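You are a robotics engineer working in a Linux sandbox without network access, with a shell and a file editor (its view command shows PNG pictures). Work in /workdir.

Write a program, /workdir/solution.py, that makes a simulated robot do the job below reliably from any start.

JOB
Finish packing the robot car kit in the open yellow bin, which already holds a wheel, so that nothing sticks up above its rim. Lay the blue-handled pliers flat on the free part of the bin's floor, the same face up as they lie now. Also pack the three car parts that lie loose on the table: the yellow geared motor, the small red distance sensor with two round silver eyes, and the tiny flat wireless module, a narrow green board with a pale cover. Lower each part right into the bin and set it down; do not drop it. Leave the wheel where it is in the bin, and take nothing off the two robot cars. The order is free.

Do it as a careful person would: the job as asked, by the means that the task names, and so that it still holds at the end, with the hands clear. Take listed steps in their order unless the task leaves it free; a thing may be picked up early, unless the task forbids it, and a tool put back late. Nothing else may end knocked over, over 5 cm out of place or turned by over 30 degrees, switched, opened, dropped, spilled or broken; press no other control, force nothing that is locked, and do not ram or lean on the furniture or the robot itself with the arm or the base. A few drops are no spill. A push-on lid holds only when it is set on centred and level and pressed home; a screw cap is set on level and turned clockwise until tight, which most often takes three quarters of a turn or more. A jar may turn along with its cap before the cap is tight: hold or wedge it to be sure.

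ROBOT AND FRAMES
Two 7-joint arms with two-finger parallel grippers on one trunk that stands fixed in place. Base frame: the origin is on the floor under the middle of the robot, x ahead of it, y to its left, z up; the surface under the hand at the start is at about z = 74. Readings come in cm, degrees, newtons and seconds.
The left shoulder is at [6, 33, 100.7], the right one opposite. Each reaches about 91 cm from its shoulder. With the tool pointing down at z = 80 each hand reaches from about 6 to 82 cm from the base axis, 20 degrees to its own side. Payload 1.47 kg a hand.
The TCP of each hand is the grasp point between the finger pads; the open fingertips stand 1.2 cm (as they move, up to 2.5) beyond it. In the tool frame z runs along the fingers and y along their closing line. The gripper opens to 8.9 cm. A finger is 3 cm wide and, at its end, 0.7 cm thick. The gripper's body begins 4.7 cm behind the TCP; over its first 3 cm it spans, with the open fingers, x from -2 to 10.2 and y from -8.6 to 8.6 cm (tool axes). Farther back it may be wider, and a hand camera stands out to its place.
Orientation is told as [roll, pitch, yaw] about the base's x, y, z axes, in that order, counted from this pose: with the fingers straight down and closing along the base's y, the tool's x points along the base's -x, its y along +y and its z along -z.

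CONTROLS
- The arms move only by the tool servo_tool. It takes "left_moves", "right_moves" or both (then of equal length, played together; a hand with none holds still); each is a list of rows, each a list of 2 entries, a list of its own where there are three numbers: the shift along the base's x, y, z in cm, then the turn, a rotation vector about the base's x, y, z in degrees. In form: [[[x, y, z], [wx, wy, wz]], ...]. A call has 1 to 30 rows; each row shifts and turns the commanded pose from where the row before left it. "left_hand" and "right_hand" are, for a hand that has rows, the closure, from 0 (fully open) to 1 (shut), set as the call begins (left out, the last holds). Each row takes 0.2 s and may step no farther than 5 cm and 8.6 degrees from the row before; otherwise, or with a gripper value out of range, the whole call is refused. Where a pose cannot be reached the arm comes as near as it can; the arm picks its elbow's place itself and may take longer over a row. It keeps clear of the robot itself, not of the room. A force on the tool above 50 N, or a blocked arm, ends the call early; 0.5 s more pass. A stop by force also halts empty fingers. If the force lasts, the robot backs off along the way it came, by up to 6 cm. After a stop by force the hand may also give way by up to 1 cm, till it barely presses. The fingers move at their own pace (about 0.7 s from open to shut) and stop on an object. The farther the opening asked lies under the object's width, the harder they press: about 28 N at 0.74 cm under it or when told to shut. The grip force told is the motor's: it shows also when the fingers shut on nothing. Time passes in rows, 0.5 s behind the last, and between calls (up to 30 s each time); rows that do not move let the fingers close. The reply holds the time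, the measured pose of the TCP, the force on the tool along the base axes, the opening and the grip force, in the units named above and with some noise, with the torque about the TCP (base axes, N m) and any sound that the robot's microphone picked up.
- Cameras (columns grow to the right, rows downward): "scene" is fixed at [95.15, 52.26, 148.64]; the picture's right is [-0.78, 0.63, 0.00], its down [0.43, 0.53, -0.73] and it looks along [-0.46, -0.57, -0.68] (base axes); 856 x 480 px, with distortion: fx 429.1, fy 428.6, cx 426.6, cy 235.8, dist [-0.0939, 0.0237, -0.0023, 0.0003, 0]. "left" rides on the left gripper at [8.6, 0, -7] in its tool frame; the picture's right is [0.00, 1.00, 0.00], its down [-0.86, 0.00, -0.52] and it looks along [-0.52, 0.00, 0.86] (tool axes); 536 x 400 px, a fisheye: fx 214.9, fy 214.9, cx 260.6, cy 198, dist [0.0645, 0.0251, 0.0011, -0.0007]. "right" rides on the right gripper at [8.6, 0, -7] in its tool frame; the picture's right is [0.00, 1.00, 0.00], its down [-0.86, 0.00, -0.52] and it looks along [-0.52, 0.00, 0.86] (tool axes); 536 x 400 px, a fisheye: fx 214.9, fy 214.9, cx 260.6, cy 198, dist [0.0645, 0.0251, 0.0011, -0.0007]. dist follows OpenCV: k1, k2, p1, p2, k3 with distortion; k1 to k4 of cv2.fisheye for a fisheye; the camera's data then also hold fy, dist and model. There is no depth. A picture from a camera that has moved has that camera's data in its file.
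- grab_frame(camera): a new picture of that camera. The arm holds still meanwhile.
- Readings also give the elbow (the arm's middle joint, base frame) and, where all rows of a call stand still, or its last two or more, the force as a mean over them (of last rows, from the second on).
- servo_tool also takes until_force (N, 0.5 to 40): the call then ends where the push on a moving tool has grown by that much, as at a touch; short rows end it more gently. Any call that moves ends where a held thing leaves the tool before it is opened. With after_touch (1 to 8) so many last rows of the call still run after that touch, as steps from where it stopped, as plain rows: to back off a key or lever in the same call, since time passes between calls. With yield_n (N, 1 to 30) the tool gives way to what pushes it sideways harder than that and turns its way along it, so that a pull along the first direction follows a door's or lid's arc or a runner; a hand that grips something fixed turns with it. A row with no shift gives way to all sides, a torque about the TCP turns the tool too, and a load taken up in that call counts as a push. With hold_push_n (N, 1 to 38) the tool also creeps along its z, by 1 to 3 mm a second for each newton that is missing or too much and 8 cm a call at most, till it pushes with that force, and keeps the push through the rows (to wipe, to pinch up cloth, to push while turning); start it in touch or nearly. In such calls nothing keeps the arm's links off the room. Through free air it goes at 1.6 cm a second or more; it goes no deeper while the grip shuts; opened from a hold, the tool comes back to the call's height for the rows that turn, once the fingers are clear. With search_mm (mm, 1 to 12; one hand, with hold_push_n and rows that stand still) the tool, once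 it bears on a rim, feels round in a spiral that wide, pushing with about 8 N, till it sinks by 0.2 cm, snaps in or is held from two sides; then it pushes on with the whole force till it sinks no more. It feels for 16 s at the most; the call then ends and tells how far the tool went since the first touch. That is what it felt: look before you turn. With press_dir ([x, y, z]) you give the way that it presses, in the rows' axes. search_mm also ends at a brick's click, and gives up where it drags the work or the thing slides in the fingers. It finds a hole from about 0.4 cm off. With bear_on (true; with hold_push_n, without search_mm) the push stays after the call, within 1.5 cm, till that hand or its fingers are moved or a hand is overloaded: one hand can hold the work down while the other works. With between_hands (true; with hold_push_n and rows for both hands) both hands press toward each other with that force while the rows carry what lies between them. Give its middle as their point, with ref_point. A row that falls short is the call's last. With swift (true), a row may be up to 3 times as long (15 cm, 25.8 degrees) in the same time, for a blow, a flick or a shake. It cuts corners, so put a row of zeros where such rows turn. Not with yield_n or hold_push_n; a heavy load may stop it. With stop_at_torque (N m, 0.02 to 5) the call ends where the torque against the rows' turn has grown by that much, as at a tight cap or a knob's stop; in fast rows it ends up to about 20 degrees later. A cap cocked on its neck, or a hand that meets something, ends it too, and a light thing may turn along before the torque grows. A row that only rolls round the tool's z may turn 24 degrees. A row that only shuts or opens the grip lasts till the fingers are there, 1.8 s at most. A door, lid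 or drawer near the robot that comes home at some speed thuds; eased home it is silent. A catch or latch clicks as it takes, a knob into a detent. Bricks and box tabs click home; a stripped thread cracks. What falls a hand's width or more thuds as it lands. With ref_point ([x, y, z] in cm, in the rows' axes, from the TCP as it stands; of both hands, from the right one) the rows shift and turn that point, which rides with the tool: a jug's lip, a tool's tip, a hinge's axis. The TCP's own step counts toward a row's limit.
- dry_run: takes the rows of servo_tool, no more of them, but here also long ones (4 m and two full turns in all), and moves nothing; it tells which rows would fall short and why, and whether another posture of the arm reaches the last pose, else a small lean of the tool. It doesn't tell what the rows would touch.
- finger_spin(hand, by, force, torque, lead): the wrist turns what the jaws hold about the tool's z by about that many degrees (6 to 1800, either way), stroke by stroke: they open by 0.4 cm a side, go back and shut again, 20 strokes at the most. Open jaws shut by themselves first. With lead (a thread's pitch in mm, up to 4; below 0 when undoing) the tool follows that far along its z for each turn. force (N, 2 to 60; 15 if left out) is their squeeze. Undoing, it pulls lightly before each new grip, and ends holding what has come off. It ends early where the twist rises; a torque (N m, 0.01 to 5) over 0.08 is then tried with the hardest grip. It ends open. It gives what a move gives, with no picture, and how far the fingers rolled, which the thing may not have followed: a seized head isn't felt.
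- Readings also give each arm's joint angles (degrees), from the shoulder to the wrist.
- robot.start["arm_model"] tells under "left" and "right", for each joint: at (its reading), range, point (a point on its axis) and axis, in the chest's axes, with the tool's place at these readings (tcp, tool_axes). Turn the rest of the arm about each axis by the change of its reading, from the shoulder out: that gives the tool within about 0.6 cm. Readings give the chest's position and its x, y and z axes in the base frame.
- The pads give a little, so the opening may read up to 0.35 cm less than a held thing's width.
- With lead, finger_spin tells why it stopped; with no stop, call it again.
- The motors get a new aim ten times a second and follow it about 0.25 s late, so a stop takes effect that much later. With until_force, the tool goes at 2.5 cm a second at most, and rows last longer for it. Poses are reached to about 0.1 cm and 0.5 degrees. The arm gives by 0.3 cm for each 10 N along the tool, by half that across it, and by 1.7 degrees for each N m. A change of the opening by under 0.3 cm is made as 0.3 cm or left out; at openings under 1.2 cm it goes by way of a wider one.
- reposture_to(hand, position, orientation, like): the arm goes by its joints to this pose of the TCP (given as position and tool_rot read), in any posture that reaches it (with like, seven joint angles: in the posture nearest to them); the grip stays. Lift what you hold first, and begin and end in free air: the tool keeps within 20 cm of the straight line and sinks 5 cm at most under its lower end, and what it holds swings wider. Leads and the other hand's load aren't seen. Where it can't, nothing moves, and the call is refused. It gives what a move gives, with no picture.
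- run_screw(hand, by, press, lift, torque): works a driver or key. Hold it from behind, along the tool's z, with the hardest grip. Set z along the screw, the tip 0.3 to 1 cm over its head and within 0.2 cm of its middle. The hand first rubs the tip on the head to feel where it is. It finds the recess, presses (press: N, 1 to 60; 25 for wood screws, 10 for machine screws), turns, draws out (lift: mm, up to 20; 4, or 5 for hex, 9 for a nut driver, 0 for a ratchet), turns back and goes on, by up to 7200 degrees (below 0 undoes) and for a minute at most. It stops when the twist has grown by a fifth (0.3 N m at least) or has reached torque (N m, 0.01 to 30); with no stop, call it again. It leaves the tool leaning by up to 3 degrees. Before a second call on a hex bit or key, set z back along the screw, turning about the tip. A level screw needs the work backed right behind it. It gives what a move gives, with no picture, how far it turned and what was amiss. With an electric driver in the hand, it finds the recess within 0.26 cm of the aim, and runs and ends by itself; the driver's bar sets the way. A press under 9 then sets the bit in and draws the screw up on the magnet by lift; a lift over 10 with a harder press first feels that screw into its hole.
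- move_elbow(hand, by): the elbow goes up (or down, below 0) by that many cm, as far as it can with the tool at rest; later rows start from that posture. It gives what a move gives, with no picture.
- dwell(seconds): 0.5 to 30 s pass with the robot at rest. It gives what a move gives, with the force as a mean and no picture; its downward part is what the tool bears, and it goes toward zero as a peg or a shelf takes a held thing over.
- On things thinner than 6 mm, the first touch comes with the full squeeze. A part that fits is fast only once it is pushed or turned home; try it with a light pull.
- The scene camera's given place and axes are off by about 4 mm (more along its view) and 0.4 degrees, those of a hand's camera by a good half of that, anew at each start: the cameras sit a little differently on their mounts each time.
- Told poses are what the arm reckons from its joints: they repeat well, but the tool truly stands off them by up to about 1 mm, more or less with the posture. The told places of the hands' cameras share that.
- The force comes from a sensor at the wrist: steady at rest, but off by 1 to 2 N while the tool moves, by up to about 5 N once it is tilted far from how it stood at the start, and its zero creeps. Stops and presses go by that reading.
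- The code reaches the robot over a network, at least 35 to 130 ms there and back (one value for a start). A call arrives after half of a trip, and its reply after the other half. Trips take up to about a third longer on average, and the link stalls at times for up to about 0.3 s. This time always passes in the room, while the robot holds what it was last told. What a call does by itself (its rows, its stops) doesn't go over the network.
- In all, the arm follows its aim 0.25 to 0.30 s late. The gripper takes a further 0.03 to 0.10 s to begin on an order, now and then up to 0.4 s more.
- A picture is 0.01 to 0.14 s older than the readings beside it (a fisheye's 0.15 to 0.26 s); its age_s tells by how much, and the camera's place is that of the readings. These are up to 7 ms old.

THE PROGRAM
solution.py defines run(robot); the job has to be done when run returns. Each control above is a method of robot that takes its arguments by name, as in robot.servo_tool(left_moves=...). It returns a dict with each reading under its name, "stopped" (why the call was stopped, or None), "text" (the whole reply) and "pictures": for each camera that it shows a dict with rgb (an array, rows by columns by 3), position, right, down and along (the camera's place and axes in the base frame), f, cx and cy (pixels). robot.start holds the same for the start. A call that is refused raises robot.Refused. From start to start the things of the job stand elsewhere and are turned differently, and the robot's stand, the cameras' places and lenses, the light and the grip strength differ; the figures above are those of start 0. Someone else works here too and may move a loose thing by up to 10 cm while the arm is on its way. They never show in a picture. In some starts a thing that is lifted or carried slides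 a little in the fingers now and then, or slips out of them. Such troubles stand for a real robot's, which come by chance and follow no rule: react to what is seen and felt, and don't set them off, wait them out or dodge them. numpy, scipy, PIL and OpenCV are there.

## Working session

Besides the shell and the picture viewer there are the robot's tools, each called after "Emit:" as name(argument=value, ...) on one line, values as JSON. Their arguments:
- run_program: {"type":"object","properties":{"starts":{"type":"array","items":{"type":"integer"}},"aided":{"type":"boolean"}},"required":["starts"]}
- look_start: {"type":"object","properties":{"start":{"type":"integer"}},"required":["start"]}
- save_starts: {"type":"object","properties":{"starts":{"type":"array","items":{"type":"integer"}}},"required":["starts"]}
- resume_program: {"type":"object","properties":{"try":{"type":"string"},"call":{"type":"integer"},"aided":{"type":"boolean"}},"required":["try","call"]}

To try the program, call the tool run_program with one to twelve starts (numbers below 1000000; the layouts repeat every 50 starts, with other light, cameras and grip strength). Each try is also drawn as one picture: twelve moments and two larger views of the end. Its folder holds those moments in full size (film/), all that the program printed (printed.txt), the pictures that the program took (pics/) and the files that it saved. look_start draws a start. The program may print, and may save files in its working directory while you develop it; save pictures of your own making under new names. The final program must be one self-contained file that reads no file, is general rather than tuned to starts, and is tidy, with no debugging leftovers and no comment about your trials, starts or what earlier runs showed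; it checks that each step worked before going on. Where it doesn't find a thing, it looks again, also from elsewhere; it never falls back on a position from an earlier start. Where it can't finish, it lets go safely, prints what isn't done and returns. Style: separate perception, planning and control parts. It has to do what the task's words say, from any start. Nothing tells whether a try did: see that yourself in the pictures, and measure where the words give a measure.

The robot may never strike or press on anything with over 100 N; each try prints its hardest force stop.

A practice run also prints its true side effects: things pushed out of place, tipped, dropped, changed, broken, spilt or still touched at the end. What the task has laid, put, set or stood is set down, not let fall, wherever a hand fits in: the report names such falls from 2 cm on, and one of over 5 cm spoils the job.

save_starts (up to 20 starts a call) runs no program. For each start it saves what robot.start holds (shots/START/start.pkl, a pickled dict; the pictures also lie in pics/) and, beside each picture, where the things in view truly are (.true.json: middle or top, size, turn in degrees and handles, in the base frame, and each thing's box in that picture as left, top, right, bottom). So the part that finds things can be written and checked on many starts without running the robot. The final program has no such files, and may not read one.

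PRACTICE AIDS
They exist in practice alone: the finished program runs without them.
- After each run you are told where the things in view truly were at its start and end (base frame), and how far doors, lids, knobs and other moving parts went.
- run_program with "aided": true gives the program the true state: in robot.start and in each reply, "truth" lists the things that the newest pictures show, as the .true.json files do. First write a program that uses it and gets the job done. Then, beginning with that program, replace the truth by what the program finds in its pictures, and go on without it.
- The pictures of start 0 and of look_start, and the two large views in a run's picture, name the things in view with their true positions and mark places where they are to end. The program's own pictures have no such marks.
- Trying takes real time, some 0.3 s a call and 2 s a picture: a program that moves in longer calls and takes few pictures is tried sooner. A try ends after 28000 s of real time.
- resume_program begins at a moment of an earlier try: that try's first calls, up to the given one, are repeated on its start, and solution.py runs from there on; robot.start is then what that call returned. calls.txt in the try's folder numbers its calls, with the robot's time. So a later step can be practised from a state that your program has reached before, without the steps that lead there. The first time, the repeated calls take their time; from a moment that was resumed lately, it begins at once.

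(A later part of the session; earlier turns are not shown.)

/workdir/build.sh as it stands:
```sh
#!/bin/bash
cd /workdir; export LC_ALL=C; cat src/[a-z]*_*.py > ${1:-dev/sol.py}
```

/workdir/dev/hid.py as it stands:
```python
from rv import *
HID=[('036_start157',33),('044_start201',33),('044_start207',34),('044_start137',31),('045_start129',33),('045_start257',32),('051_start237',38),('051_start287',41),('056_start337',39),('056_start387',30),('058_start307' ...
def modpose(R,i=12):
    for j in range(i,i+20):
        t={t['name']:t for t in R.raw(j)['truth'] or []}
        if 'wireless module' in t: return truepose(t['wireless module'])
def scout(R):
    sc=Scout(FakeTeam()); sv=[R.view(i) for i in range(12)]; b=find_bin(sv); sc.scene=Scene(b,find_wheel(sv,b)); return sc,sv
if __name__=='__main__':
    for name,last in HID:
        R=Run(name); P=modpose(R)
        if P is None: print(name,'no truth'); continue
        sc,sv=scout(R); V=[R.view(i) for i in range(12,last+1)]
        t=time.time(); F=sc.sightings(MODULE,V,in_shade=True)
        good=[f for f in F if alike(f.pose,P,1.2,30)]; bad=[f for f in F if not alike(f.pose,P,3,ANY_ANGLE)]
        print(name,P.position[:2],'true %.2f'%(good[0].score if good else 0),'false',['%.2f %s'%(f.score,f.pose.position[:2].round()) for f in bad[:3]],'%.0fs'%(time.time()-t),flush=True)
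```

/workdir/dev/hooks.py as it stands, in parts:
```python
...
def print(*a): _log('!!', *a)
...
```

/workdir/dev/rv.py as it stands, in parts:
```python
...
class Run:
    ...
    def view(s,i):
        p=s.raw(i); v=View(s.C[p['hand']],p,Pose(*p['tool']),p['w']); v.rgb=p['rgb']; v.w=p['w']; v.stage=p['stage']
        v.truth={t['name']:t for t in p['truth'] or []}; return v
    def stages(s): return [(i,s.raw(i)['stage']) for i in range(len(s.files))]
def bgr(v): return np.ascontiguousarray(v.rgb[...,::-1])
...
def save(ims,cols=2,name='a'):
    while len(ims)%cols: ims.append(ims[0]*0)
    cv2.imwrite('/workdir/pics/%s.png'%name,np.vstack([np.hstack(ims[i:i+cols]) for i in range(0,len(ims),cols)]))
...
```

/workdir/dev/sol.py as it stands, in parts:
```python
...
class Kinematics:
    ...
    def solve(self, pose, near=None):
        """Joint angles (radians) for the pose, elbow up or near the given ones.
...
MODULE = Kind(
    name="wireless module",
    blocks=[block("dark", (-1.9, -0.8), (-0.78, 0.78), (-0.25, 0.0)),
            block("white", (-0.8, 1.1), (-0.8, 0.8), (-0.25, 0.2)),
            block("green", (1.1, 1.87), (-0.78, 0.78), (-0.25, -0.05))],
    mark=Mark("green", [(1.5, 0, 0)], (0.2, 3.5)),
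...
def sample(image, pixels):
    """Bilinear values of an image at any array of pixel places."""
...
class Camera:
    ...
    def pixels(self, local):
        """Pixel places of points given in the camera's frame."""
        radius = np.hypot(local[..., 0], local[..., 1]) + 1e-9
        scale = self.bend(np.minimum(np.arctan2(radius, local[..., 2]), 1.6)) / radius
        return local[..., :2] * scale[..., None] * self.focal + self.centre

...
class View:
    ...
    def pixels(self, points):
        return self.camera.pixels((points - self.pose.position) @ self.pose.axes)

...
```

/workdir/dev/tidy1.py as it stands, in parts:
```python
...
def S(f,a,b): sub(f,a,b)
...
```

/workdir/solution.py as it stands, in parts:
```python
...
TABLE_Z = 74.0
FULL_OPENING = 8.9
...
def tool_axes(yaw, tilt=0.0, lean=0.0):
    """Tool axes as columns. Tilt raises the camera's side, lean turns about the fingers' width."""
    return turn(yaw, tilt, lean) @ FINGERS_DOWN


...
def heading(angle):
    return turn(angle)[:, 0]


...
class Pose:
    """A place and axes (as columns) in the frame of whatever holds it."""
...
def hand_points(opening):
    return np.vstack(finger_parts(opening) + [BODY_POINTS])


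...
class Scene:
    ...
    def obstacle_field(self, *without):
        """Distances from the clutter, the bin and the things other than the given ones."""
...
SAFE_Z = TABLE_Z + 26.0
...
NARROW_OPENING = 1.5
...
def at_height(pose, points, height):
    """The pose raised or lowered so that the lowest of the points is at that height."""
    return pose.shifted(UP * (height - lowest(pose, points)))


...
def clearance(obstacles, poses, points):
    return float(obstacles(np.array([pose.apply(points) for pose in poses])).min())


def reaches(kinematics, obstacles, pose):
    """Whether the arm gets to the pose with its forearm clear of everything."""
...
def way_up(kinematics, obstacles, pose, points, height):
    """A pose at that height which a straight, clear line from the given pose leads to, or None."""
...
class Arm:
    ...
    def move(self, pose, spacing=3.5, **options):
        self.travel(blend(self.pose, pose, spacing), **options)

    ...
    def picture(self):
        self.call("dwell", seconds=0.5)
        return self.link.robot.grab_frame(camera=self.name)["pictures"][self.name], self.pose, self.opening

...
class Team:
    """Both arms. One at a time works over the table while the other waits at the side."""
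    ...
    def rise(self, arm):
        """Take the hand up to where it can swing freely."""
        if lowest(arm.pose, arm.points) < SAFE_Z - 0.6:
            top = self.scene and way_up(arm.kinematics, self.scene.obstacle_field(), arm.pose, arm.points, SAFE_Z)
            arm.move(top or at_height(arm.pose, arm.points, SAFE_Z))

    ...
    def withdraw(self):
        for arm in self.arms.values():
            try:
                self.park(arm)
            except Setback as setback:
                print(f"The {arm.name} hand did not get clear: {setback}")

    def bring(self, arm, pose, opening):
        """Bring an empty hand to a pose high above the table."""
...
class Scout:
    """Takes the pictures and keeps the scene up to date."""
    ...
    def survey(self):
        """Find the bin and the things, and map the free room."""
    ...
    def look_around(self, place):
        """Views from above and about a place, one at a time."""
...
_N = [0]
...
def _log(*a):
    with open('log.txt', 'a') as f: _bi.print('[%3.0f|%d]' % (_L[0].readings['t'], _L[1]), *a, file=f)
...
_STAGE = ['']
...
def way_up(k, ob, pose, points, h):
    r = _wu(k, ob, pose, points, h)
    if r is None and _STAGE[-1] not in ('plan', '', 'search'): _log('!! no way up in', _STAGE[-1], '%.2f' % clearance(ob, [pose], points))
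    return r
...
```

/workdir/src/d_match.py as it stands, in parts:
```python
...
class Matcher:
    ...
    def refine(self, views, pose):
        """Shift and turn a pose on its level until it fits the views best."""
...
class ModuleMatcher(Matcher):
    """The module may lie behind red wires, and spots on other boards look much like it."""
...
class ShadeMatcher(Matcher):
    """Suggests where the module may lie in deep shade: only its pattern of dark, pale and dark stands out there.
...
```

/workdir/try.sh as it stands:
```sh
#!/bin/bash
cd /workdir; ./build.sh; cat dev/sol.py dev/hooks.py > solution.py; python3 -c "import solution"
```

View /workdir/pics/a.png

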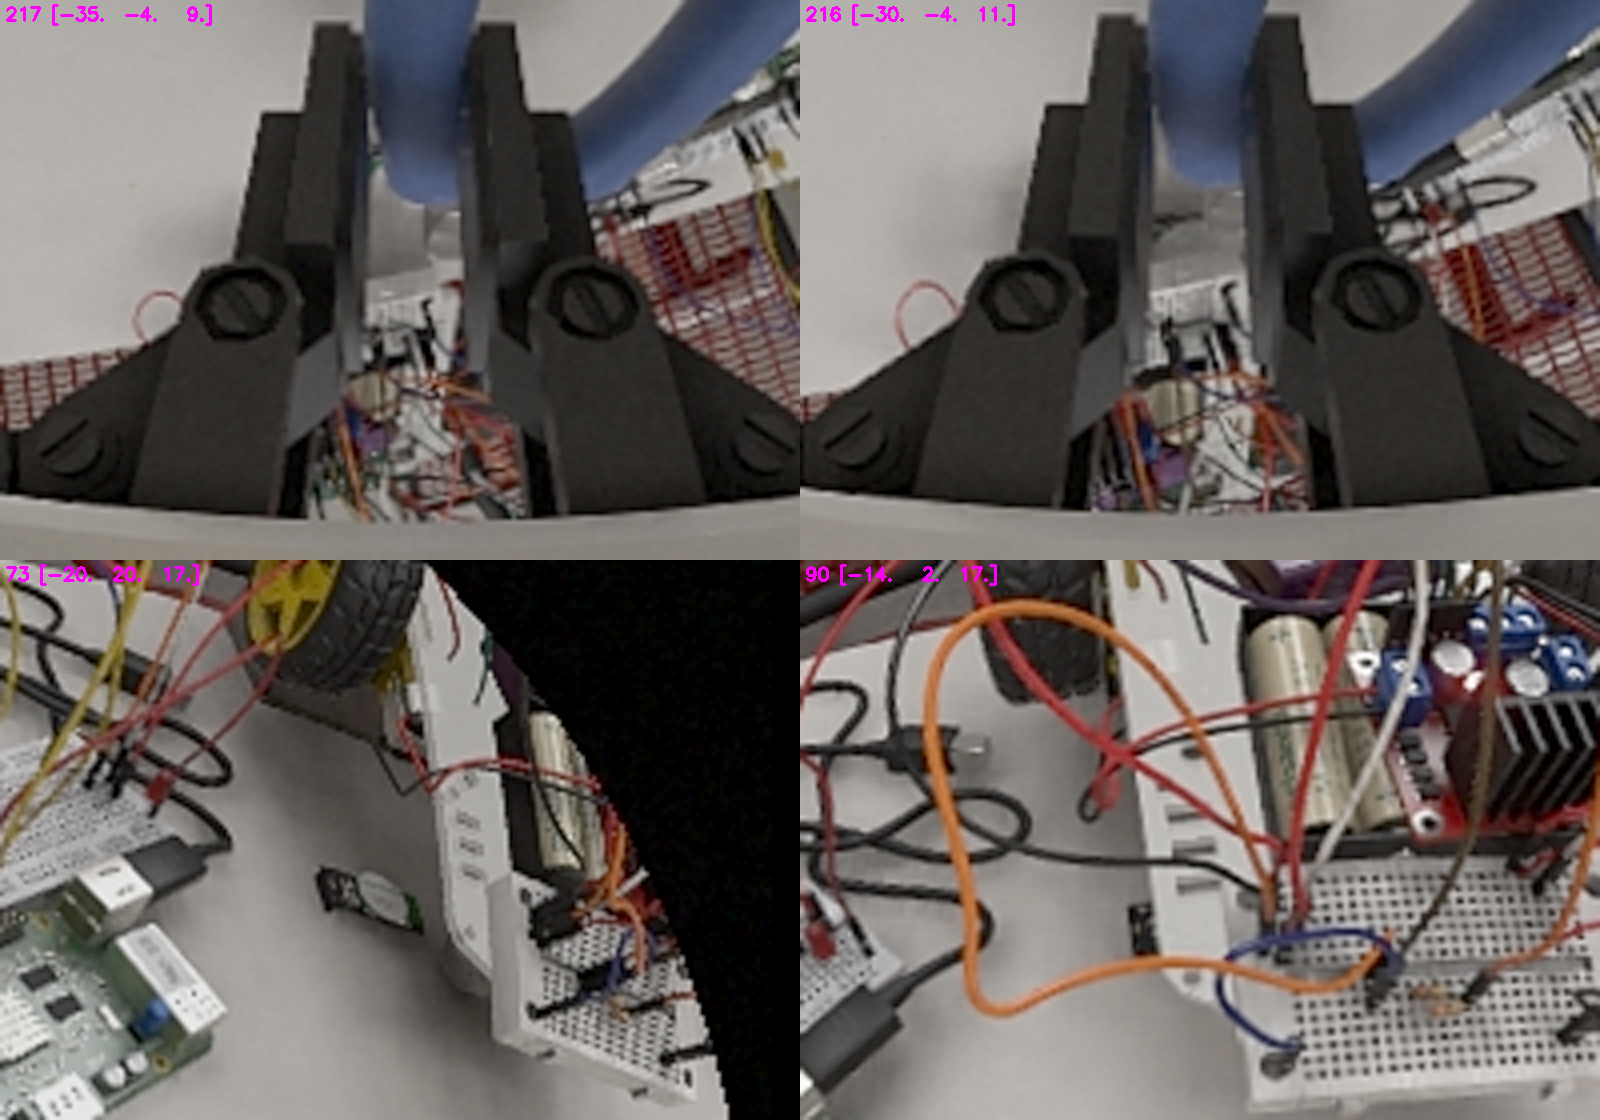

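```bash
cd /workdir; cat > dev/x_low.py <<'E'

def run(robot):
    team = Team(robot); scout = Scout(team); scout.survey(); sc = scout.scene
    B = sc.bin_pose.position
    nose = B + [47, 5, 0]
    list(scout.look_around(nose))
    _STAGE.append('low')
    for hand, spots in (('left', [(0, 38, 4.5), (0, 38, 9), (0, 38, 0), (25, 39, 0), (-20, 38, 11), (45, 41, -4), (70, 46, -8), (90,50,-9)]),):
        arm = team.arms[hand]
        for yaw, x, y in spots:
            for tilt, h in ((-40, 1.2), (-25, 1.2), (-40, 3), (-40, 5), (-40, 8)):
                ob = sc.obstacle_field(); pts = hand_points(FULL_OPENING)
                pose = at_height(Pose(B + [x, y, 0], tool_axes(yaw, tilt)), pts, TABLE_Z + h)
                c = clearance(ob, [pose], pts); r = reaches(arm.kinematics, ob, pose)
                top = way_up(arm.kinematics, ob, pose, pts, SAFE_Z) if r and c > 1.0 else None
                _log(yaw, x, y, tilt, h, 'clear %.1f' % c, r, top is not None)
                if top is None: continue
                try:
                    team.bring(arm, top, FULL_OPENING); arm.move(pose, 2.0); arm.picture(); _log('pic', _N[0] - 1); team.rise(arm)
                except Setback as e: _log(e)
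                break
    team.withdraw()
E
./try.sh; cat dev/x_low.py >> solution.py; python3 -c "import solution"
```

```text
(no output)
```

Emit:
run_program(starts=[48], aided=true)

```text
start 48: the program ran to its end; ended at 138 s after 83 calls; force stops 0; side effects: none; picture: runs/062_start48/film.png
truly, at the start (base frame, cm): pliers middle [52.8, 9.0, 74.8], turned 178.0 degrees; parts bin top [31.0, 15.0, 74.4], turned 0.0 degrees; wireless module middle [81.8, 24.3, 74.3], turned -10.0 degrees; parts bin middle [31.0, 15.0, 80.2], turned 0.0 degrees; geared motor middle [37.2, -6.6, 75.1], turned -135.0 degrees; distance sensor middle [62.1, -18.5, 74.9], turned -79.0 degrees; empty tape core middle [48.5, -10.5, 74.9], turned -90.0 degrees; tester plunger middle [52.5, -17.3, 75.9], slid to -0.0 (shut 0.0, open 0.8); insulating tape middle [54.0, -4.0, 74.9], turned -90.0 degrees; battery tester middle [52.5, -21.5, 75.3], turned -90.0 degrees; spare wheel middle [34.4, 20.5, 75.6], turned -90.0 degrees
truly, at the end (base frame, cm): pliers middle [52.8, 9.0, 74.8], turned 178.0 degrees; parts bin top [31.0, 15.0, 74.4], turned 0.0 degrees; wireless module middle [81.8, 24.3, 74.3], turned -10.0 degrees; parts bin middle [31.0, 15.0, 80.2], turned 0.0 degrees; geared motor middle [37.2, -6.6, 75.1], turned -135.0 degrees; distance sensor middle [62.1, -18.5, 74.9], turned -79.0 degrees; sponge middle [38.5, -59.0, 75.6]; cross screwdriver middle [47.5, 48.0, 75.5], turned -78.0 degrees; alkaline battery middle [50.5, -45.4, 75.1], turned 0.0 degrees; rechargeable battery middle [50.5, -40.0, 75.1], turned 0.0 degrees; alkaline battery middle [51.1, -42.7, 75.1], turned 0.0 degrees; blue battery tray middle [50.5, -40.0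, 75.1], turned -90.0 degrees; rechargeable battery middle [51.1, -37.3, 75.1], turned 0.0 degrees; spare wheel middle [34.4, 20.5, 75.6], turned -90.0 degrees; rechargeable battery middle [50.5, -34.6, 75.1], turned 0.0 degrees; marker pen middle [48.0, 31.0, 74.9], turned -70.0 degrees
truly, parts that move: tester plunger slides from 0 (shut) to 8 (open) mm: -0 at the start, -0 to -0 on the way, -0 at the end; test wheel turns from 0 (shut) to 360 (open) degrees: -0 at the start, -0 to -0 on the way, -0 at the end; voltage dial turns from 0 (shut) to 270 (open) degrees: 0 at the start, 0 to 0 on the way, 0 at the end; supply switch turns from -12 (shut) to 12 (open) degrees: -12 at the start, -12 to -12 on the way, -12 at the end; station switch turns from -12 (shut) to 12 (open) degrees: -12 at the start, -12 to -12 on the way, -12 at the end; run button slides from 0 (shut) to 2 (open) mm: -0 at the start, -0 to -0 on the way, -0 at the end; caster wheel turns from 0 (shut) to 360 (open) degrees: 2.8 at the start, 2.8 to 2.8 on the way, 2.8 at the end; caster fork turns from 0 (shut) to 360 (open) degrees: -0.3 at the start, -0.3 to -0.3 on the way, -0.3 at the end
```

```bash
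cd /workdir/dev; cat ../runs/062_start48/log.txt | cut -c1-150; cat > t_y2.py <<'E'
from rv import *
import sys
R=Run(sys.argv[1]); ims=[]
for i in sys.argv[2:]:
    v=R.view(int(i)); im=bgr(v)[60:340,100:436]; im=cv2.resize(im,None,fx=2.4,fy=2.4,interpolation=cv2.INTER_CUBIC); im=(255*(im/255.)**0.7).astype(np.uint8)
    cv2.putText(im,'%s %s'%(i,v.pose.position.round()),(5,20),0,0.6,(255,0,255),2); ims.append(im)
save(ims)
E
ls ../runs/062_start48/v*.pkl | tail -1
```

```text
[ 42|38] survey [31.04 15.02] -0.0 true [31.0, 15.0] 0.0 wheel [3.5 5.5] wire - | plie 0.92 [52.73  8.3 ] | gear 0.71 [37.32 -6.51] | dist 0.84 [ 62.0
[ 74|57] 0 38 4.5 -40 1.2 clear 4.0 True True
[ 83|61] pic 18
[ 86|62] 0 38 9 -40 1.2 clear 3.4 True True
[ 92|66] pic 19
[ 95|67] 0 38 0 -40 1.2 clear 3.0 True True
[102|71] pic 20
[104|72] 25 39 0 -40 1.2 clear 0.3 True False
[104|72] 25 39 0 -25 1.2 clear 3.1 True True
[111|76] pic 21
[114|77] -20 38 11 -40 1.2 clear 2.8 True True
[124|81] pic 22
[127|82] 45 41 -4 -40 1.2 clear 0.2 True False
[127|82] 45 41 -4 -25 1.2 clear 0.1 True False
[127|82] 45 41 -4 -40 3 clear 0.2 True False
[127|82] 45 41 -4 -40 5 clear 0.2 True False
[127|82] 45 41 -4 -40 8 clear 0.1 True False
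[127|82] 70 46 -8 -40 1.2 clear 0.0 False False
[127|82] 70 46 -8 -25 1.2 clear 0.0 False False
[127|82] 70 46 -8 -40 3 clear 0.0 False False
[127|82] 70 46 -8 -40 5 clear 0.0 False False
[127|82] 70 46 -8 -40 8 clear 0.0 False False
[127|82] 90 50 -9 -40 1.2 clear 0.0 False False
[127|82] 90 50 -9 -25 1.2 clear 0.0 False False
[127|82] 90 50 -9 -40 3 clear 0.0 False False
[127|82] 90 50 -9 -40 5 clear 0.0 False False
[127|82] 90 50 -9 -40 8 clear 0.0 False False
../runs/062_start48/v022.pkl
```

```bash
cd /workdir/dev; python3 t_y2.py 062 18 19 20 22
```

```text
(no output)
```

View /workdir/pics/a.png

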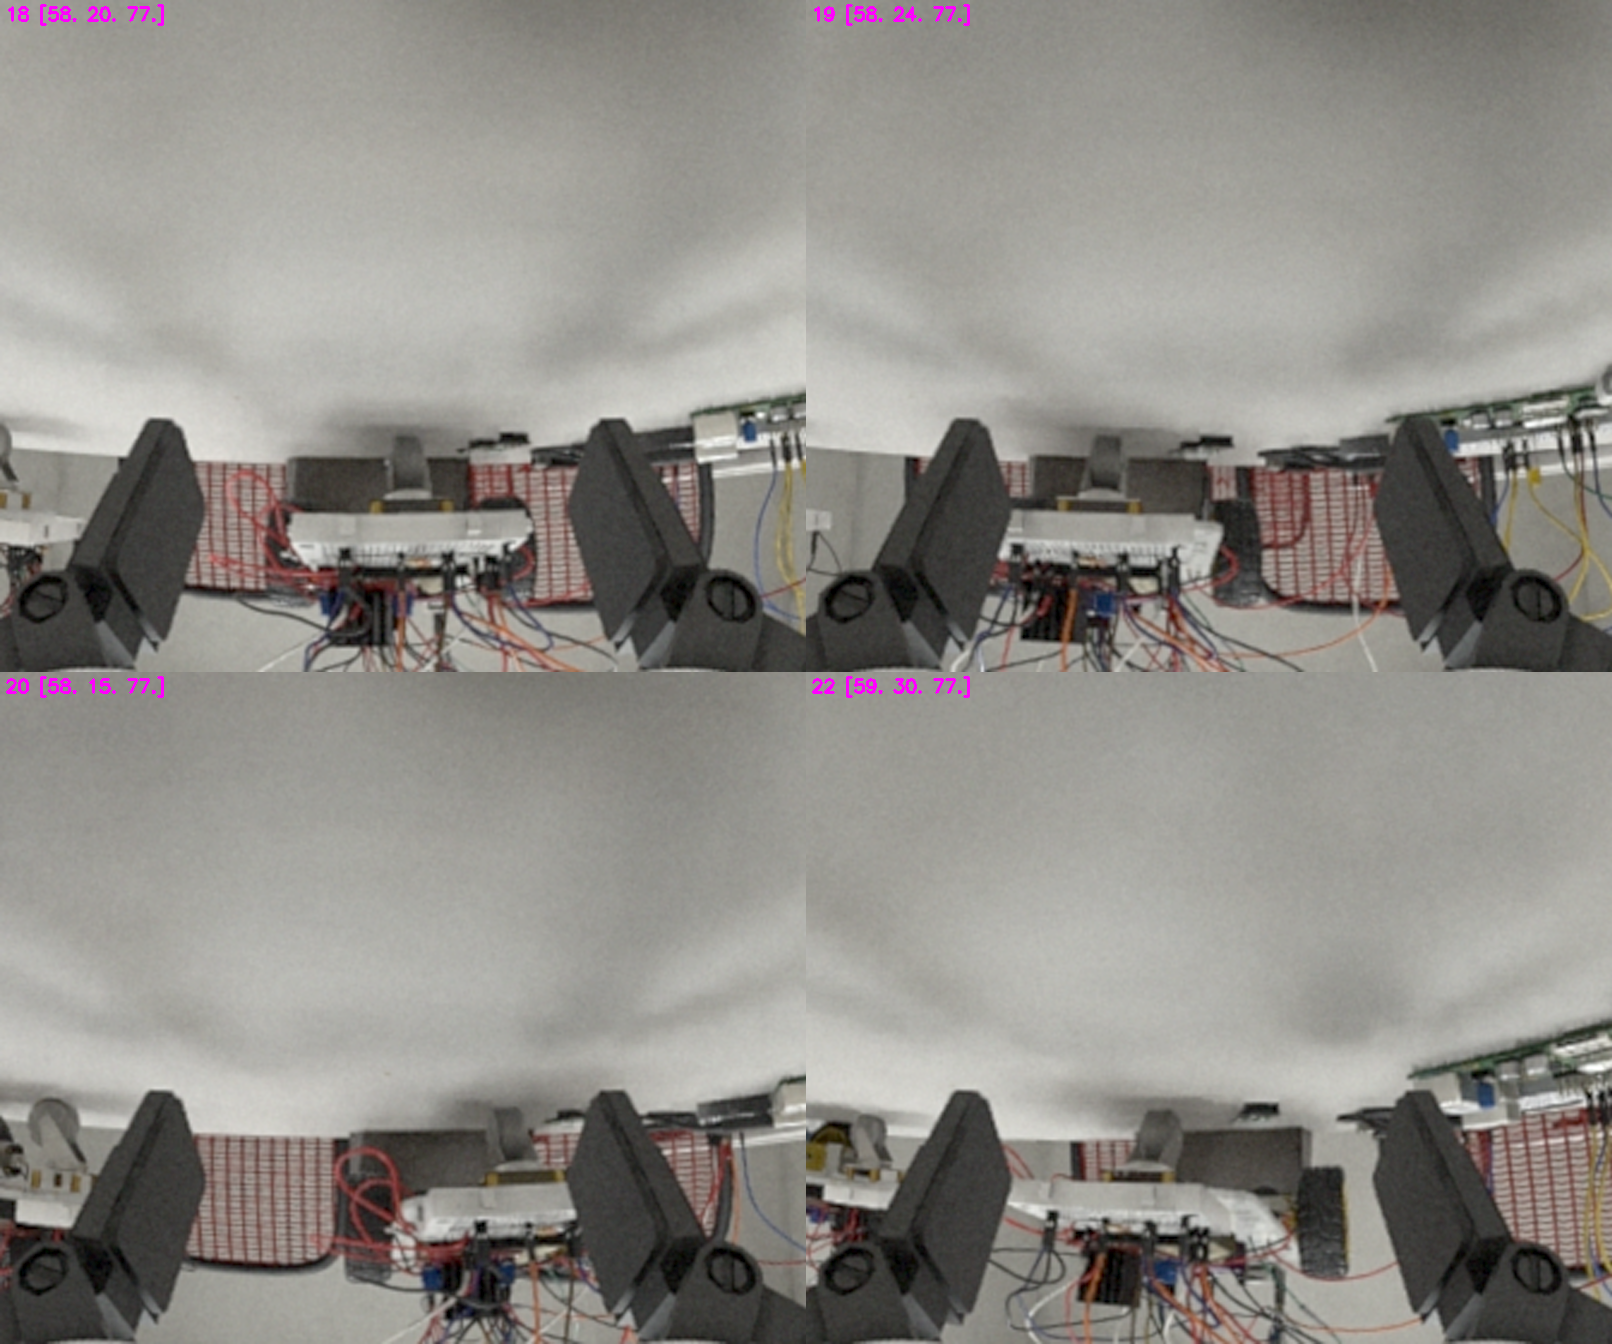

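```bash
cd /workdir/dev; cat > t_y3.py <<'E'
from rv import *
R=Run('062'); B=np.array([31,15,74.])
V={i:R.view(i) for i in (18,19,20,21,22)}
def px(x,y):
    x%=806.4; y%=672; return np.array([(x+.5)/2.4-.5+100,(y+.5)/2.4-.5+60])
def tri(obs):
    A=np.zeros((3,3)); b=np.zeros(3); L=[]
    for i,(x,y) in obs.items():
        v=V[i]; r=sample(v.rays,px(x,y)[None])[0]; r/=np.linalg.norm(r); M=np.eye(3)-np.outer(r,r); A+=M; b+=M@v.pose.position; L.append((M,v.pose.position))
    p=np.linalg.solve(A,b); return (p-B).round(2), max(np.linalg.norm(M@(p-o)) for M,o in L).round(2)
if __name__=='__main__':
  print('nose low corner +y',tri({18:(505,514),19:(1190,515),22:(1197,1184)}))
  print('nose low corner -y',tri({18:(305,514),20:(423,1190)}))
  print('caster contact',tri({18:(406,437),19:(1107,437),20:(507,1108),22:(1160,1110)}))
  print('post -y',tri({18:(377,505),19:(1066,505),20:(492,1179),22:(1112,1175)}))
  print('post +y',tri({18:(434,505),19:(1134,506),20:(555,1179),22:(1170,1175)}))
  print('stand +y foot',tri({18:(470,458),19:(1207,460),22:(1310,1131)}))
  print('stand -y foot',tri({18:(289,458),19:(1030,458),20:(382,1133)}))
  print('loop bottom',tri({18:(245,471),20:(362,1151)}))
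  ims=[]
  for i in (18,20,21,22):
    v=V[i]; c=v.pixels(B+[47,4,3]).round().astype(int); im=bgr(v)[c[1]-45:c[1]+45,c[0]-80:c[0]+80]
    im=cv2.resize(im,None,fx=5,fy=5,interpolation=cv2.INTER_CUBIC)[::-1,::-1]; ims.append((255*(im/255.)**0.6).astype(np.uint8))
  save(ims)
E
python3 t_y3.py
```

```text
nose low corner +y (array([45.07,  8.7 ,  3.24]), np.float64(0.22))
nose low corner -y (array([46.79,  1.42,  3.31]), np.float64(0.01))
caster contact (array([49.3 ,  5.31, -0.02]), np.float64(0.04))
post -y (array([47.16,  4.11,  2.94]), np.float64(0.04))
post +y (array([47.46,  6.59,  2.96]), np.float64(0.28))
stand +y foot (array([63.35, 10.16, -0.13]), np.float64(0.2))
stand -y foot (array([55.28, -0.39,  0.49]), np.float64(0.5))
loop bottom (array([46.29, -0.83,  1.83]), np.float64(0.05))
```

View /workdir/pics/a.png

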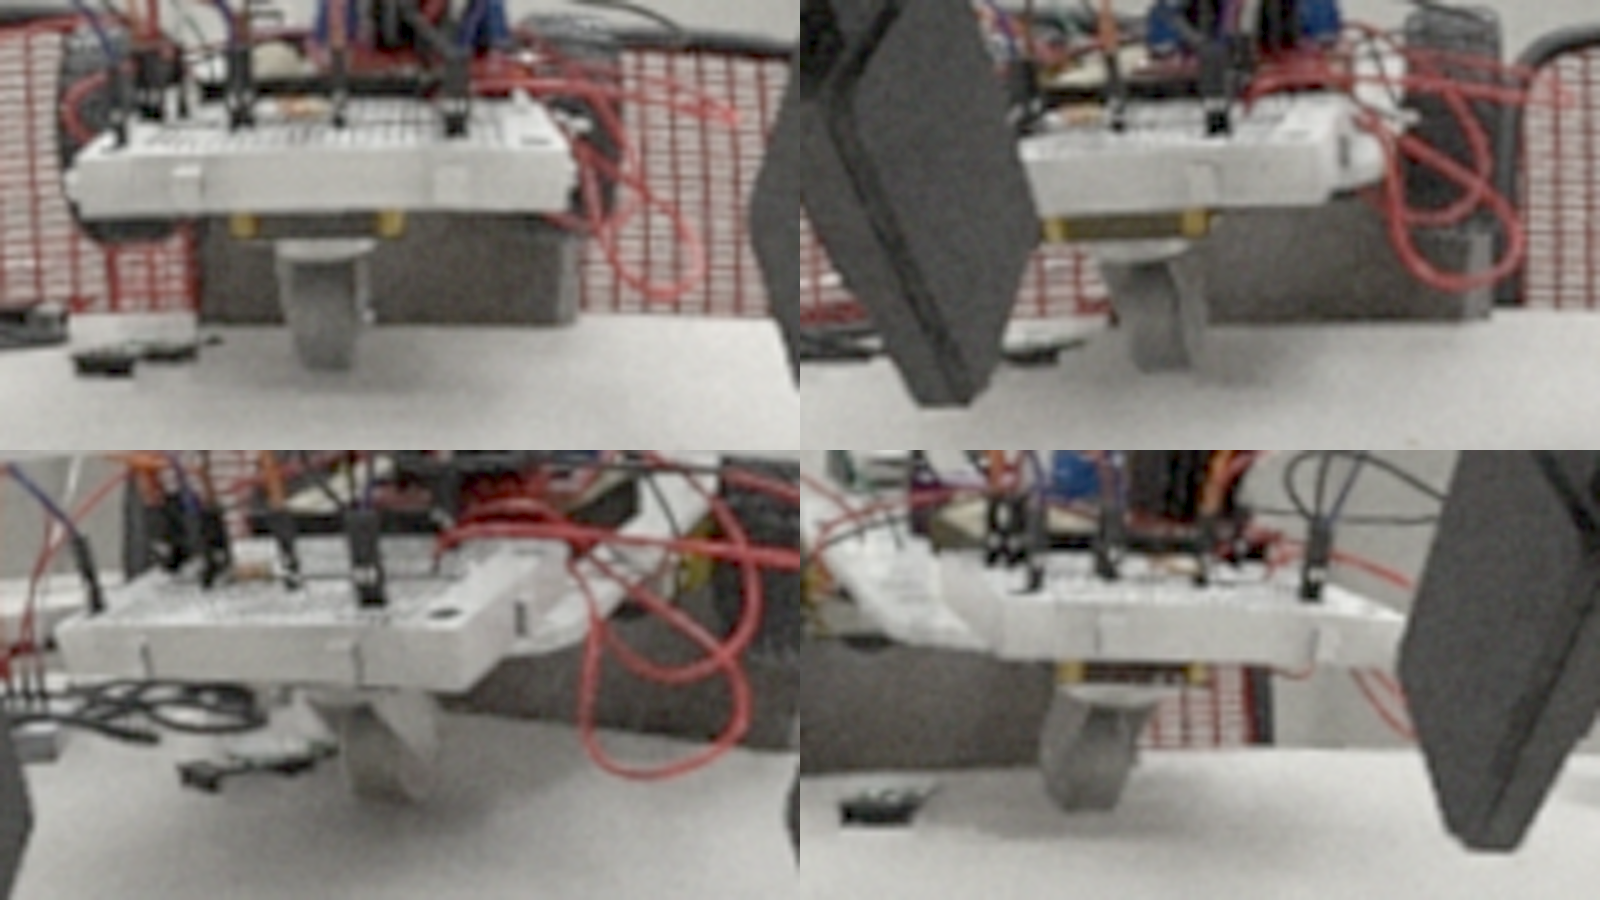

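```bash
cd /workdir
cat > dev/x_low.py <<'E'

def run(robot):
    team = Team(robot); scout = Scout(team); scout.survey(); sc = scout.scene
    B = sc.bin_pose.position
    nose = B + [50, 5, 0]
    list(scout.look_around(nose))
    _STAGE.append('low')
    for course, ty in ((-30, 8), (-15, 8), (0, 8), (0, 1), (15, 1), (30, 1), (50, 1), (0, -20)):
      for cz in (7.0, 10.0):
        done = False
        for dist, arm in itertools.product((20, 23, 26, 29, 33), team.arms.values()):
            ob = sc.obstacle_field(); pts = hand_points(NARROW_OPENING)
            axes = tool_axes(course, -45)
            pose = Pose(B + [51, ty, cz] - dist * heading(course) - axes @ arm.camera.mount.position, axes)
            c = clearance(ob, [pose], pts); r = reaches(arm.kinematics, ob, pose)
            top = way_up(arm.kinematics, ob, pose, pts, SAFE_Z) if r and c > 1.5 else None
            if top is None: continue
            try:
                team.bring(arm, top, NARROW_OPENING); arm.move(pose, 3.0); arm.picture(); _log(course, ty, cz, dist, arm.name, 'clear %.1f' % c, 'pic', _N[0] - 1); team.rise(arm)
            except Setback as e: _log(e)
            done = True
            break
        if not done: _log(course, ty, cz, 'none')
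    team.withdraw()
E
./try.sh; cat dev/x_low.py >> solution.py; python3 -c "import solution"
```

```text
(no output)
```

Emit:
run_program(starts=[40,47,48], aided=true)

```text
start 40: the program ran to its end; ended at 211 s after 129 calls; force stops 0; side effects: none; picture: runs/063_start40/film.png
truly, at the start (base frame, cm): pliers middle [50.1, 9.8, 74.8], turned -149.0 degrees; parts bin top [31.0, 15.0, 74.4], turned 0.0 degrees; wireless module middle [81.6, 16.1, 74.3], turned 103.0 degrees; parts bin middle [31.0, 15.0, 80.2], turned 0.0 degrees; geared motor middle [36.5, -25.3, 75.1], turned 125.0 degrees; distance sensor middle [64.5, 12.3, 74.9], turned -13.0 degrees; marker pen middle [48.0, 31.0, 74.9], turned -70.0 degrees; cross screwdriver middle [47.5, 48.0, 75.5], turned -78.0 degrees; spare wheel middle [34.4, 20.5, 75.6], turned -90.0 degrees; empty tape core middle [48.5, -10.5, 74.9], turned -90.0 degrees; jumper wire middle [77.1, 37.7, 81.0]; computer power plug middle [70.1, 36.2, 74.4], turned -54.0 degrees; tester plunger middle [52.5, -17.3, 75.9], slid to -0.0 (shut 0.0, open 0.8); jumper wire middle [77.9, 17.3, 82.7]; jumper wire middle [79.1, 34.8, 80.0]; insulating tape middle [54.0, -4.0, 74.9], turned -90.0 degrees
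truly, at the end (base frame, cm): pliers middle [50.1, 9.8, 74.8], turned -149.0 degrees; wireless module middle [81.6, 16.1, 74.3], turned 103.0 degrees; parts bin middle [31.0, 15.0, 80.2], turned 0.0 degrees; geared motor middle [36.5, -25.3, 75.1], turned 125.0 degrees; distance sensor middle [64.5, 12.3, 74.9], turned -13.0 degrees; sponge middle [38.5, -59.0, 75.6]; cross screwdriver middle [47.5, 48.0, 75.5], turned -78.0 degrees; alkaline battery middle [50.5, -45.4, 75.1], turned 0.0 degrees; rechargeable battery middle [50.5, -40.0, 75.1], turned 0.0 degrees; alkaline battery middle [51.1, -42.7, 75.1], turned 0.0 degrees; blue battery tray middle [50.5, -40.0, 75.1], turned -90.0 degrees; rechargeable battery middle [51.1, -37.3, 75.1], turned 0.0 degrees; spare wheel middle [34.4, 20.5, 75.6], turned -90.0 degrees; rechargeable battery middle [50.5, -34.6, 75.1], turned 0.0 degrees; marker pen middle [48.0, 31.0, 74.9], turned -70.0 degrees; kitchen scale tare button middle [27.4, 73.5, 75.9], slid to -0.0 (shut 0.0, open 0.2)
truly, parts that move: tester plunger slides from 0 (shut) to 8 (open) mm: -0 at the start, -0 to -0 on the way, -0 at the end; test wheel turns from 0 (shut) to 360 (open) degrees: -0 at the start, -0 to -0 on the way, -0 at the end; voltage dial turns from 0 (shut) to 270 (open) degrees: 0 at the start, 0 to 0 on the way, 0 at the end; supply switch turns from -12 (shut) to 12 (open) degrees: -12 at the start, -12 to -12 on the way, -12 at the end; station switch turns from -12 (shut) to 12 (open) degrees: -12 at the start, -12 to -12 on the way, -12 at the end; temperature dial turns from 0 (shut) to 270 (open) degrees: 0 at the start, 0 to 0 on the way, 0 at the end; upload button slides from 0 (shut) to 1 (open) mm: -0 at the start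, -0 to -0 on the way, -0 at the end; caster fork turns from 0 (shut) to 360 (open) degrees: -0.3 at the start, -0.3 to -0.3 on the way, -0.3 at the end

start 47: the program ran to its end; ended at 225 s after 133 calls; force stops 0; side effects: none; picture: runs/063_start47/film.png
truly, at the start (base frame, cm): pliers middle [57.7, 13.3, 74.8], turned -2.0 degrees; parts bin top [36.0, 10.0, 74.4], turned 0.0 degrees; wireless module middle [87.3, 18.6, 74.3], turned -76.0 degrees; parts bin middle [36.0, 10.0, 80.2], turned 0.0 degrees; geared motor middle [36.9, -15.9, 75.1], turned -96.0 degrees; distance sensor middle [72.2, 8.3, 74.9], turned -46.0 degrees; spare wheel middle [39.4, 15.5, 75.6], turned -90.0 degrees; empty tape core middle [53.5, -15.5, 74.9], turned -90.0 degrees; marker pen middle [53.0, 26.0, 74.9], turned -70.0 degrees; insulating tape middle [59.0, -9.0, 74.9], turned -90.0 degrees; tester plunger middle [57.5, -22.3, 75.9], slid to -0.0 (shut 0.0, open 0.8); battery tester middle [57.5, -26.5, 75.3], turned -90.0 degrees; cross screwdriver middle [52.5, 43.0, 75.5], turned -78.0 degrees
truly, at the end (base frame, cm): pliers middle [57.7, 13.3, 74.8], turned -2.0 degrees; wireless module middle [87.3, 18.6, 74.3], turned -76.0 degrees; parts bin middle [36.0, 10.0, 80.2], turned 0.0 degrees; geared motor middle [36.9, -15.9, 75.1], turned -96.0 degrees; distance sensor middle [72.2, 8.3, 74.9], turned -46.0 degrees; kitchen scale tare button middle [32.4, 68.5, 75.9], slid to -0.0 (shut 0.0, open 0.2); sponge middle [43.5, -64.0, 75.6]; cross screwdriver middle [52.5, 43.0, 75.5], turned -78.0 degrees; rechargeable battery middle [55.5, -45.0, 75.1], turned 0.0 degrees; rechargeable battery middle [55.5, -39.6, 75.1], turned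 0.0 degrees; alkaline battery middle [55.5, -50.4, 75.1], turned 0.0 degrees; rechargeable battery middle [56.1, -42.3, 75.1], turned 0.0 degrees; blue battery tray middle [55.5, -45.0, 75.1], turned -90.0 degrees; alkaline battery middle [56.1, -47.7, 75.1], turned 0.0 degrees
truly, parts that move: tester plunger slides from 0 (shut) to 8 (open) mm: -0 at the start, -0 to -0 on the way, -0 at the end; kitchen scale tare button slides from 0 (shut) to 2 (open) mm: -0 at the start, -0 to -0 on the way, -0 at the end; test wheel turns from 0 (shut) to 360 (open) degrees: -0 at the start, -0 to -0 on the way, -0 at the end; voltage dial turns from 0 (shut) to 270 (open) degrees: 0 at the start, 0 to 0 on the way, 0 at the end; supply switch turns from -12 (shut) to 12 (open) degrees: -12 at the start, -12 to -12 on the way, -12 at the end; upload button slides from 0 (shut) to 1 (open) mm: -0 at the start, -0 to -0 on the way, -0 at the end; caster fork turns from 0 (shut) to 360 (open) degrees: -0.3 at the start, -0.3 to -0.3 on the way, -0.3 at the end; caster wheel turns from 0 (shut) to 360 (open) degrees: 2.8 at the start, 2.8 to 2.8 on the way, 2.8 at the end

start 48: the program ran to its end; ended at 215 s after 134 calls; force stops 0; side effects: none; picture: runs/063_start48/film.png
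truly, at the start (base frame, cm): pliers middle [52.8, 9.0, 74.8], turned 178.0 degrees; parts bin top [31.0, 15.0, 74.4], turned 0.0 degrees; wireless module middle [81.8, 24.3, 74.3], turned -10.0 degrees; parts bin middle [31.0, 15.0, 80.2], turned 0.0 degrees; geared motor middle [37.2, -6.6, 75.1], turned -135.0 degrees; distance sensor middle [62.1, -18.5, 74.9], turned -79.0 degrees; empty tape core middle [48.5, -10.5, 74.9], turned -90.0 degrees; tester plunger middle [52.5, -17.3, 75.9], slid to -0.0 (shut 0.0, open 0.8); insulating tape middle [54.0, -4.0, 74.9], turned -90.0 degrees; battery tester middle [52.5, -21.5, 75.3], turned -90.0 degrees; spare wheel middle [34.4, 20.5, 75.6], turned -90.0 degrees
truly, at the end (base frame, cm): pliers middle [52.8, 9.0, 74.8], turned 178.0 degrees; parts bin top [31.0, 15.0, 74.4], turned 0.0 degrees; wireless module middle [81.8, 24.3, 74.3], turned -10.0 degrees; parts bin middle [31.0, 15.0, 80.2], turned 0.0 degrees; geared motor middle [37.2, -6.6, 75.1], turned -135.0 degrees; distance sensor middle [62.1, -18.5, 74.9], turned -79.0 degrees; sponge middle [38.5, -59.0, 75.6]; cross screwdriver middle [47.5, 48.0, 75.5], turned -78.0 degrees; alkaline battery middle [50.5, -45.4, 75.1], turned 0.0 degrees; rechargeable battery middle [50.5, -40.0, 75.1], turned 0.0 degrees; alkaline battery middle [51.1, -42.7, 75.1], turned 0.0 degrees; blue battery tray middle [50.5, -40.0, 75.1], turned -90.0 degrees; rechargeable battery middle [51.1, -37.3, 75.1], turned 0.0 degrees; spare wheel middle [34.4, 20.5, 75.6], turned -90.0 degrees; rechargeable battery middle [50.5, -34.6, 75.1], turned 0.0 degrees; marker pen middle [48.0, 31.0, 74.9], turned -70.0 degrees
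truly, parts that move: tester plunger slides from 0 (shut) to 8 (open) mm: -0 at the start, -0 to -0 on the way, -0 at the end; test wheel turns from 0 (shut) to 360 (open) degrees: -0 at the start, -0 to -0 on the way, -0 at the end; voltage dial turns from 0 (shut) to 270 (open) degrees: 0 at the start, 0 to 0 on the way, 0 at the end; supply switch turns from -12 (shut) to 12 (open) degrees: -12 at the start, -12 to -12 on the way, -12 at the end; station switch turns from -12 (shut) to 12 (open) degrees: -12 at the start, -12 to -12 on the way, -12 at the end; run button slides from 0 (shut) to 2 (open) mm: -0 at the start, -0 to -0 on the way, -0 at the end; upload button slides from 0 (shut) to 1 (open) mm: -0 at the start, -0 to -0 on the way, -0 at the end; caster fork turns from 0 (shut) to 360 (open) degrees: -0.3 at the start, -0.3 to -0.3 on the way, -0.3 at the end
```

```bash
cd /workdir/dev; for s in 40 47 48; do tail -n +2 ../runs/063_start$s/log.txt | cut -d']' -f2 | tr '\n' ';'; echo; done; cat > t_y4.py <<'E'
from hid import *
ims=[]
for name in ('063_start40','063_start47','063_start48'):
    R=Run(name); P=modpose(R); M=ModuleMatcher(MODULE); S=ShadeMatcher(); out=[]; row=[]
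    for i,s in R.stages():
        if s!='low': continue
        v=R.view(i); r=M.refine([v],P); q=S.refine([v],P)
        out.append('%d %s %.2f(%.1f) sh %.2f'%(i,(v.pose.position-P.position).round(),r.score,np.linalg.norm(r.pose.position-P.position),q.score))
        c=v.pixels(P.position+[0,0,1]).round().astype(int); im=bgr(v).copy()
        if len(row)<8 and i%2==0:
            e=v.bare&~cv2.erode(v.bare.astype(np.uint8),np.ones((3,3),np.uint8)).astype(bool); im[e]=(im[e]*0.5+np.array([0,128,0])).astype(np.uint8)
            im=cv2.copyMakeBorder(im,100,100,100,100,0)[c[1]+60:c[1]+140,c[0]+34:c[0]+166]
            im=np.ascontiguousarray(cv2.resize(im,None,fx=3,fy=3,interpolation=cv2.INTER_CUBIC)[::-1,::-1]); cv2.putText(im,name[-2:]+' %d'%i,(5,20),0,0.6,(255,0,255),2); row.append(im)
    print(name,'\n  '.join(out))
    while len(row)<8: row.append(row[0]*0)
    ims+=row
save(ims,4)
E
python3 t_y4.py
```

```text
 -30 8 7.0 26 left clear 3.2 pic 18; -30 8 10.0 26 left clear 3.1 pic 19; -15 8 7.0 26 left clear 3.4 pic 20; -15 8 10.0 26 left clear 3.5 pic 21; 0 8 7.0 26 left clear 4.3 pic 22; 0 8 10.0 23 left clear 2.4 pic 23; 0 1 7.0 26 left clear 3.4 pic 24; 0 1 10.0 23 left clear 1.9 pic 25; 15 1 7.0 23 left clear 1.6 pic 26; 15 1 10.0 23 left clear 2.7 pic 27; 30 1 7.0 23 left clear 2.5 pic 28; 30 1 10.0 23 left clear 2.8 pic 29; 50 1 7.0 none; 50 1 10.0 none; 0 -20 7.0 33 left clear 3.3 pic 30; 0 -20 10.0 29 left clear 3.6 pic 31;
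 -30 8 7.0 26 left clear 2.4 pic 18; -30 8 10.0 26 left clear 2.2 pic 19; -15 8 7.0 26 left clear 3.1 pic 20; -15 8 10.0 26 left clear 3.1 pic 21; 0 8 7.0 26 left clear 4.3 pic 22; 0 8 10.0 23 left clear 2.2 pic 23; 0 1 7.0 26 left clear 3.5 pic 24; 0 1 10.0 23 left clear 1.9 pic 25; 15 1 7.0 23 right clear 1.5 pic 26; 15 1 10.0 23 left clear 2.6 pic 27; 30 1 7.0 23 left clear 2.7 pic 28; 30 1 10.0 23 left clear 3.0 pic 29; 50 1 7.0 none; 50 1 10.0 none; 0 -20 7.0 33 left clear 2.5 pic 30; 0 -20 10.0 29 left clear 2.8 pic 31;
 -30 8 7.0 26 left clear 3.3 pic 18; -30 8 10.0 26 left clear 3.4 pic 19; -15 8 7.0 26 left clear 3.5 pic 20; -15 8 10.0 26 left clear 3.6 pic 21; 0 8 7.0 26 left clear 4.4 pic 22; 0 8 10.0 23 left clear 2.3 pic 23; 0 1 7.0 26 left clear 4.0 pic 24; 0 1 10.0 23 left clear 1.9 pic 25; 15 1 7.0 23 left clear 1.6 pic 26; 15 1 10.0 23 left clear 2.6 pic 27; 30 1 7.0 23 left clear 2.8 pic 28; 30 1 10.0 23 left clear 3.1 pic 29; 50 1 7.0 none; 50 1 10.0 33 left clear 1.6 pic 30; 0 -20 7.0 33 left clear 3.3 pic 31; 0 -20 10.0 29 left clear 3.6 pic 32;
063_start40 18 [-22.  20.   7.] 0.34(1.0) sh 0.67
  19 [-22.  20.  10.] 0.33(2.2) sh 0.67
  20 [-25.  14.   7.] 0.32(1.4) sh 0.72
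  21 [-25.  14.  10.] 0.32(0.8) sh 0.69
  22 [-26.   7.   7.] 0.39(1.3) sh 0.71
  23 [-23.   7.  10.] 0.34(0.3) sh 0.68
  24 [-26.  -0.   7.] 0.49(0.6) sh 0.75
  25 [-22.  -0.  10.] 0.40(0.9) sh 0.65
  26 [-22.  -6.   7.] 0.54(0.9) sh 0.66
  27 [-22.  -6.  10.] 0.53(1.0) sh 0.66
  28 [-19. -12.   7.] 0.39(0.3) sh 0.68
  29 [-19. -12.  10.] 0.58(0.3) sh 0.72
  30 [-32. -21.   7.] 0.00(1.9) sh 0.67
  31 [-29. -21.  10.] 0.00(0.7) sh 0.68
063_start47 18 [-23.  12.   7.] 0.49(1.1) sh 0.69
  19 [-23.  12.  10.] 0.52(0.8) sh 0.71
  20 [-25.   6.   7.] 0.49(1.1) sh 0.70
  21 [-25.   6.  10.] 0.55(0.9) sh 0.75
  22 [-26.  -1.   7.] 0.23(0.6) sh 0.72
  23 [-23.  -0.  10.] 0.41(1.3) sh 0.69
  24 [-26.  -8.   7.] 0.38(1.2) sh 0.72
  25 [-23.  -8.  10.] 0.37(1.0) sh 0.65
  26 [-23. -14.   7.] 0.00(2.4) sh 0.67
  27 [-23. -13.  10.] 0.40(0.4) sh 0.64
  28 [-20. -19.   7.] 0.29(1.5) sh 0.56
  29 [-20. -19.  10.] 0.21(2.2) sh 0.66
  30 [-33. -29.   7.] 0.25(0.1) sh 0.52
  31 [-29. -29.  10.] 0.00(0.9) sh 0.51
063_start48 18 [-22.  12.   7.] 0.00(0.0) sh 0.80
  19 [-22.  12.  10.] 0.00(0.0) sh 0.81
  20 [-25.   5.   7.] 0.00(0.0) sh 0.83
  21 [-25.   5.  10.] 0.00(0.4) sh 0.80
  22 [-26.  -1.   7.] 0.00(0.4) sh 0.77
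  23 [-23.  -1.  10.] 0.46(0.4) sh 0.80
  24 [-26.  -8.   7.] 0.00(1.1) sh 0.72
  25 [-23.  -8.  10.] 0.00(0.9) sh 0.79
  26 [-22. -14.   7.] 0.53(0.7) sh 0.71
  27 [-22. -14.  10.] 0.00(1.2) sh 0.79
  28 [-20. -20.   7.] 0.00(1.4) sh 0.72
  29 [-20. -20.  10.] 0.31(0.5) sh 0.70
  30 [-21. -34.  10.] 0.38(1.3) sh 0.63
  31 [-33. -29.   7.] 0.00(1.2) sh 0.58
  32 [-29. -29.  10.] 0.00(1.6) sh 0.68
```

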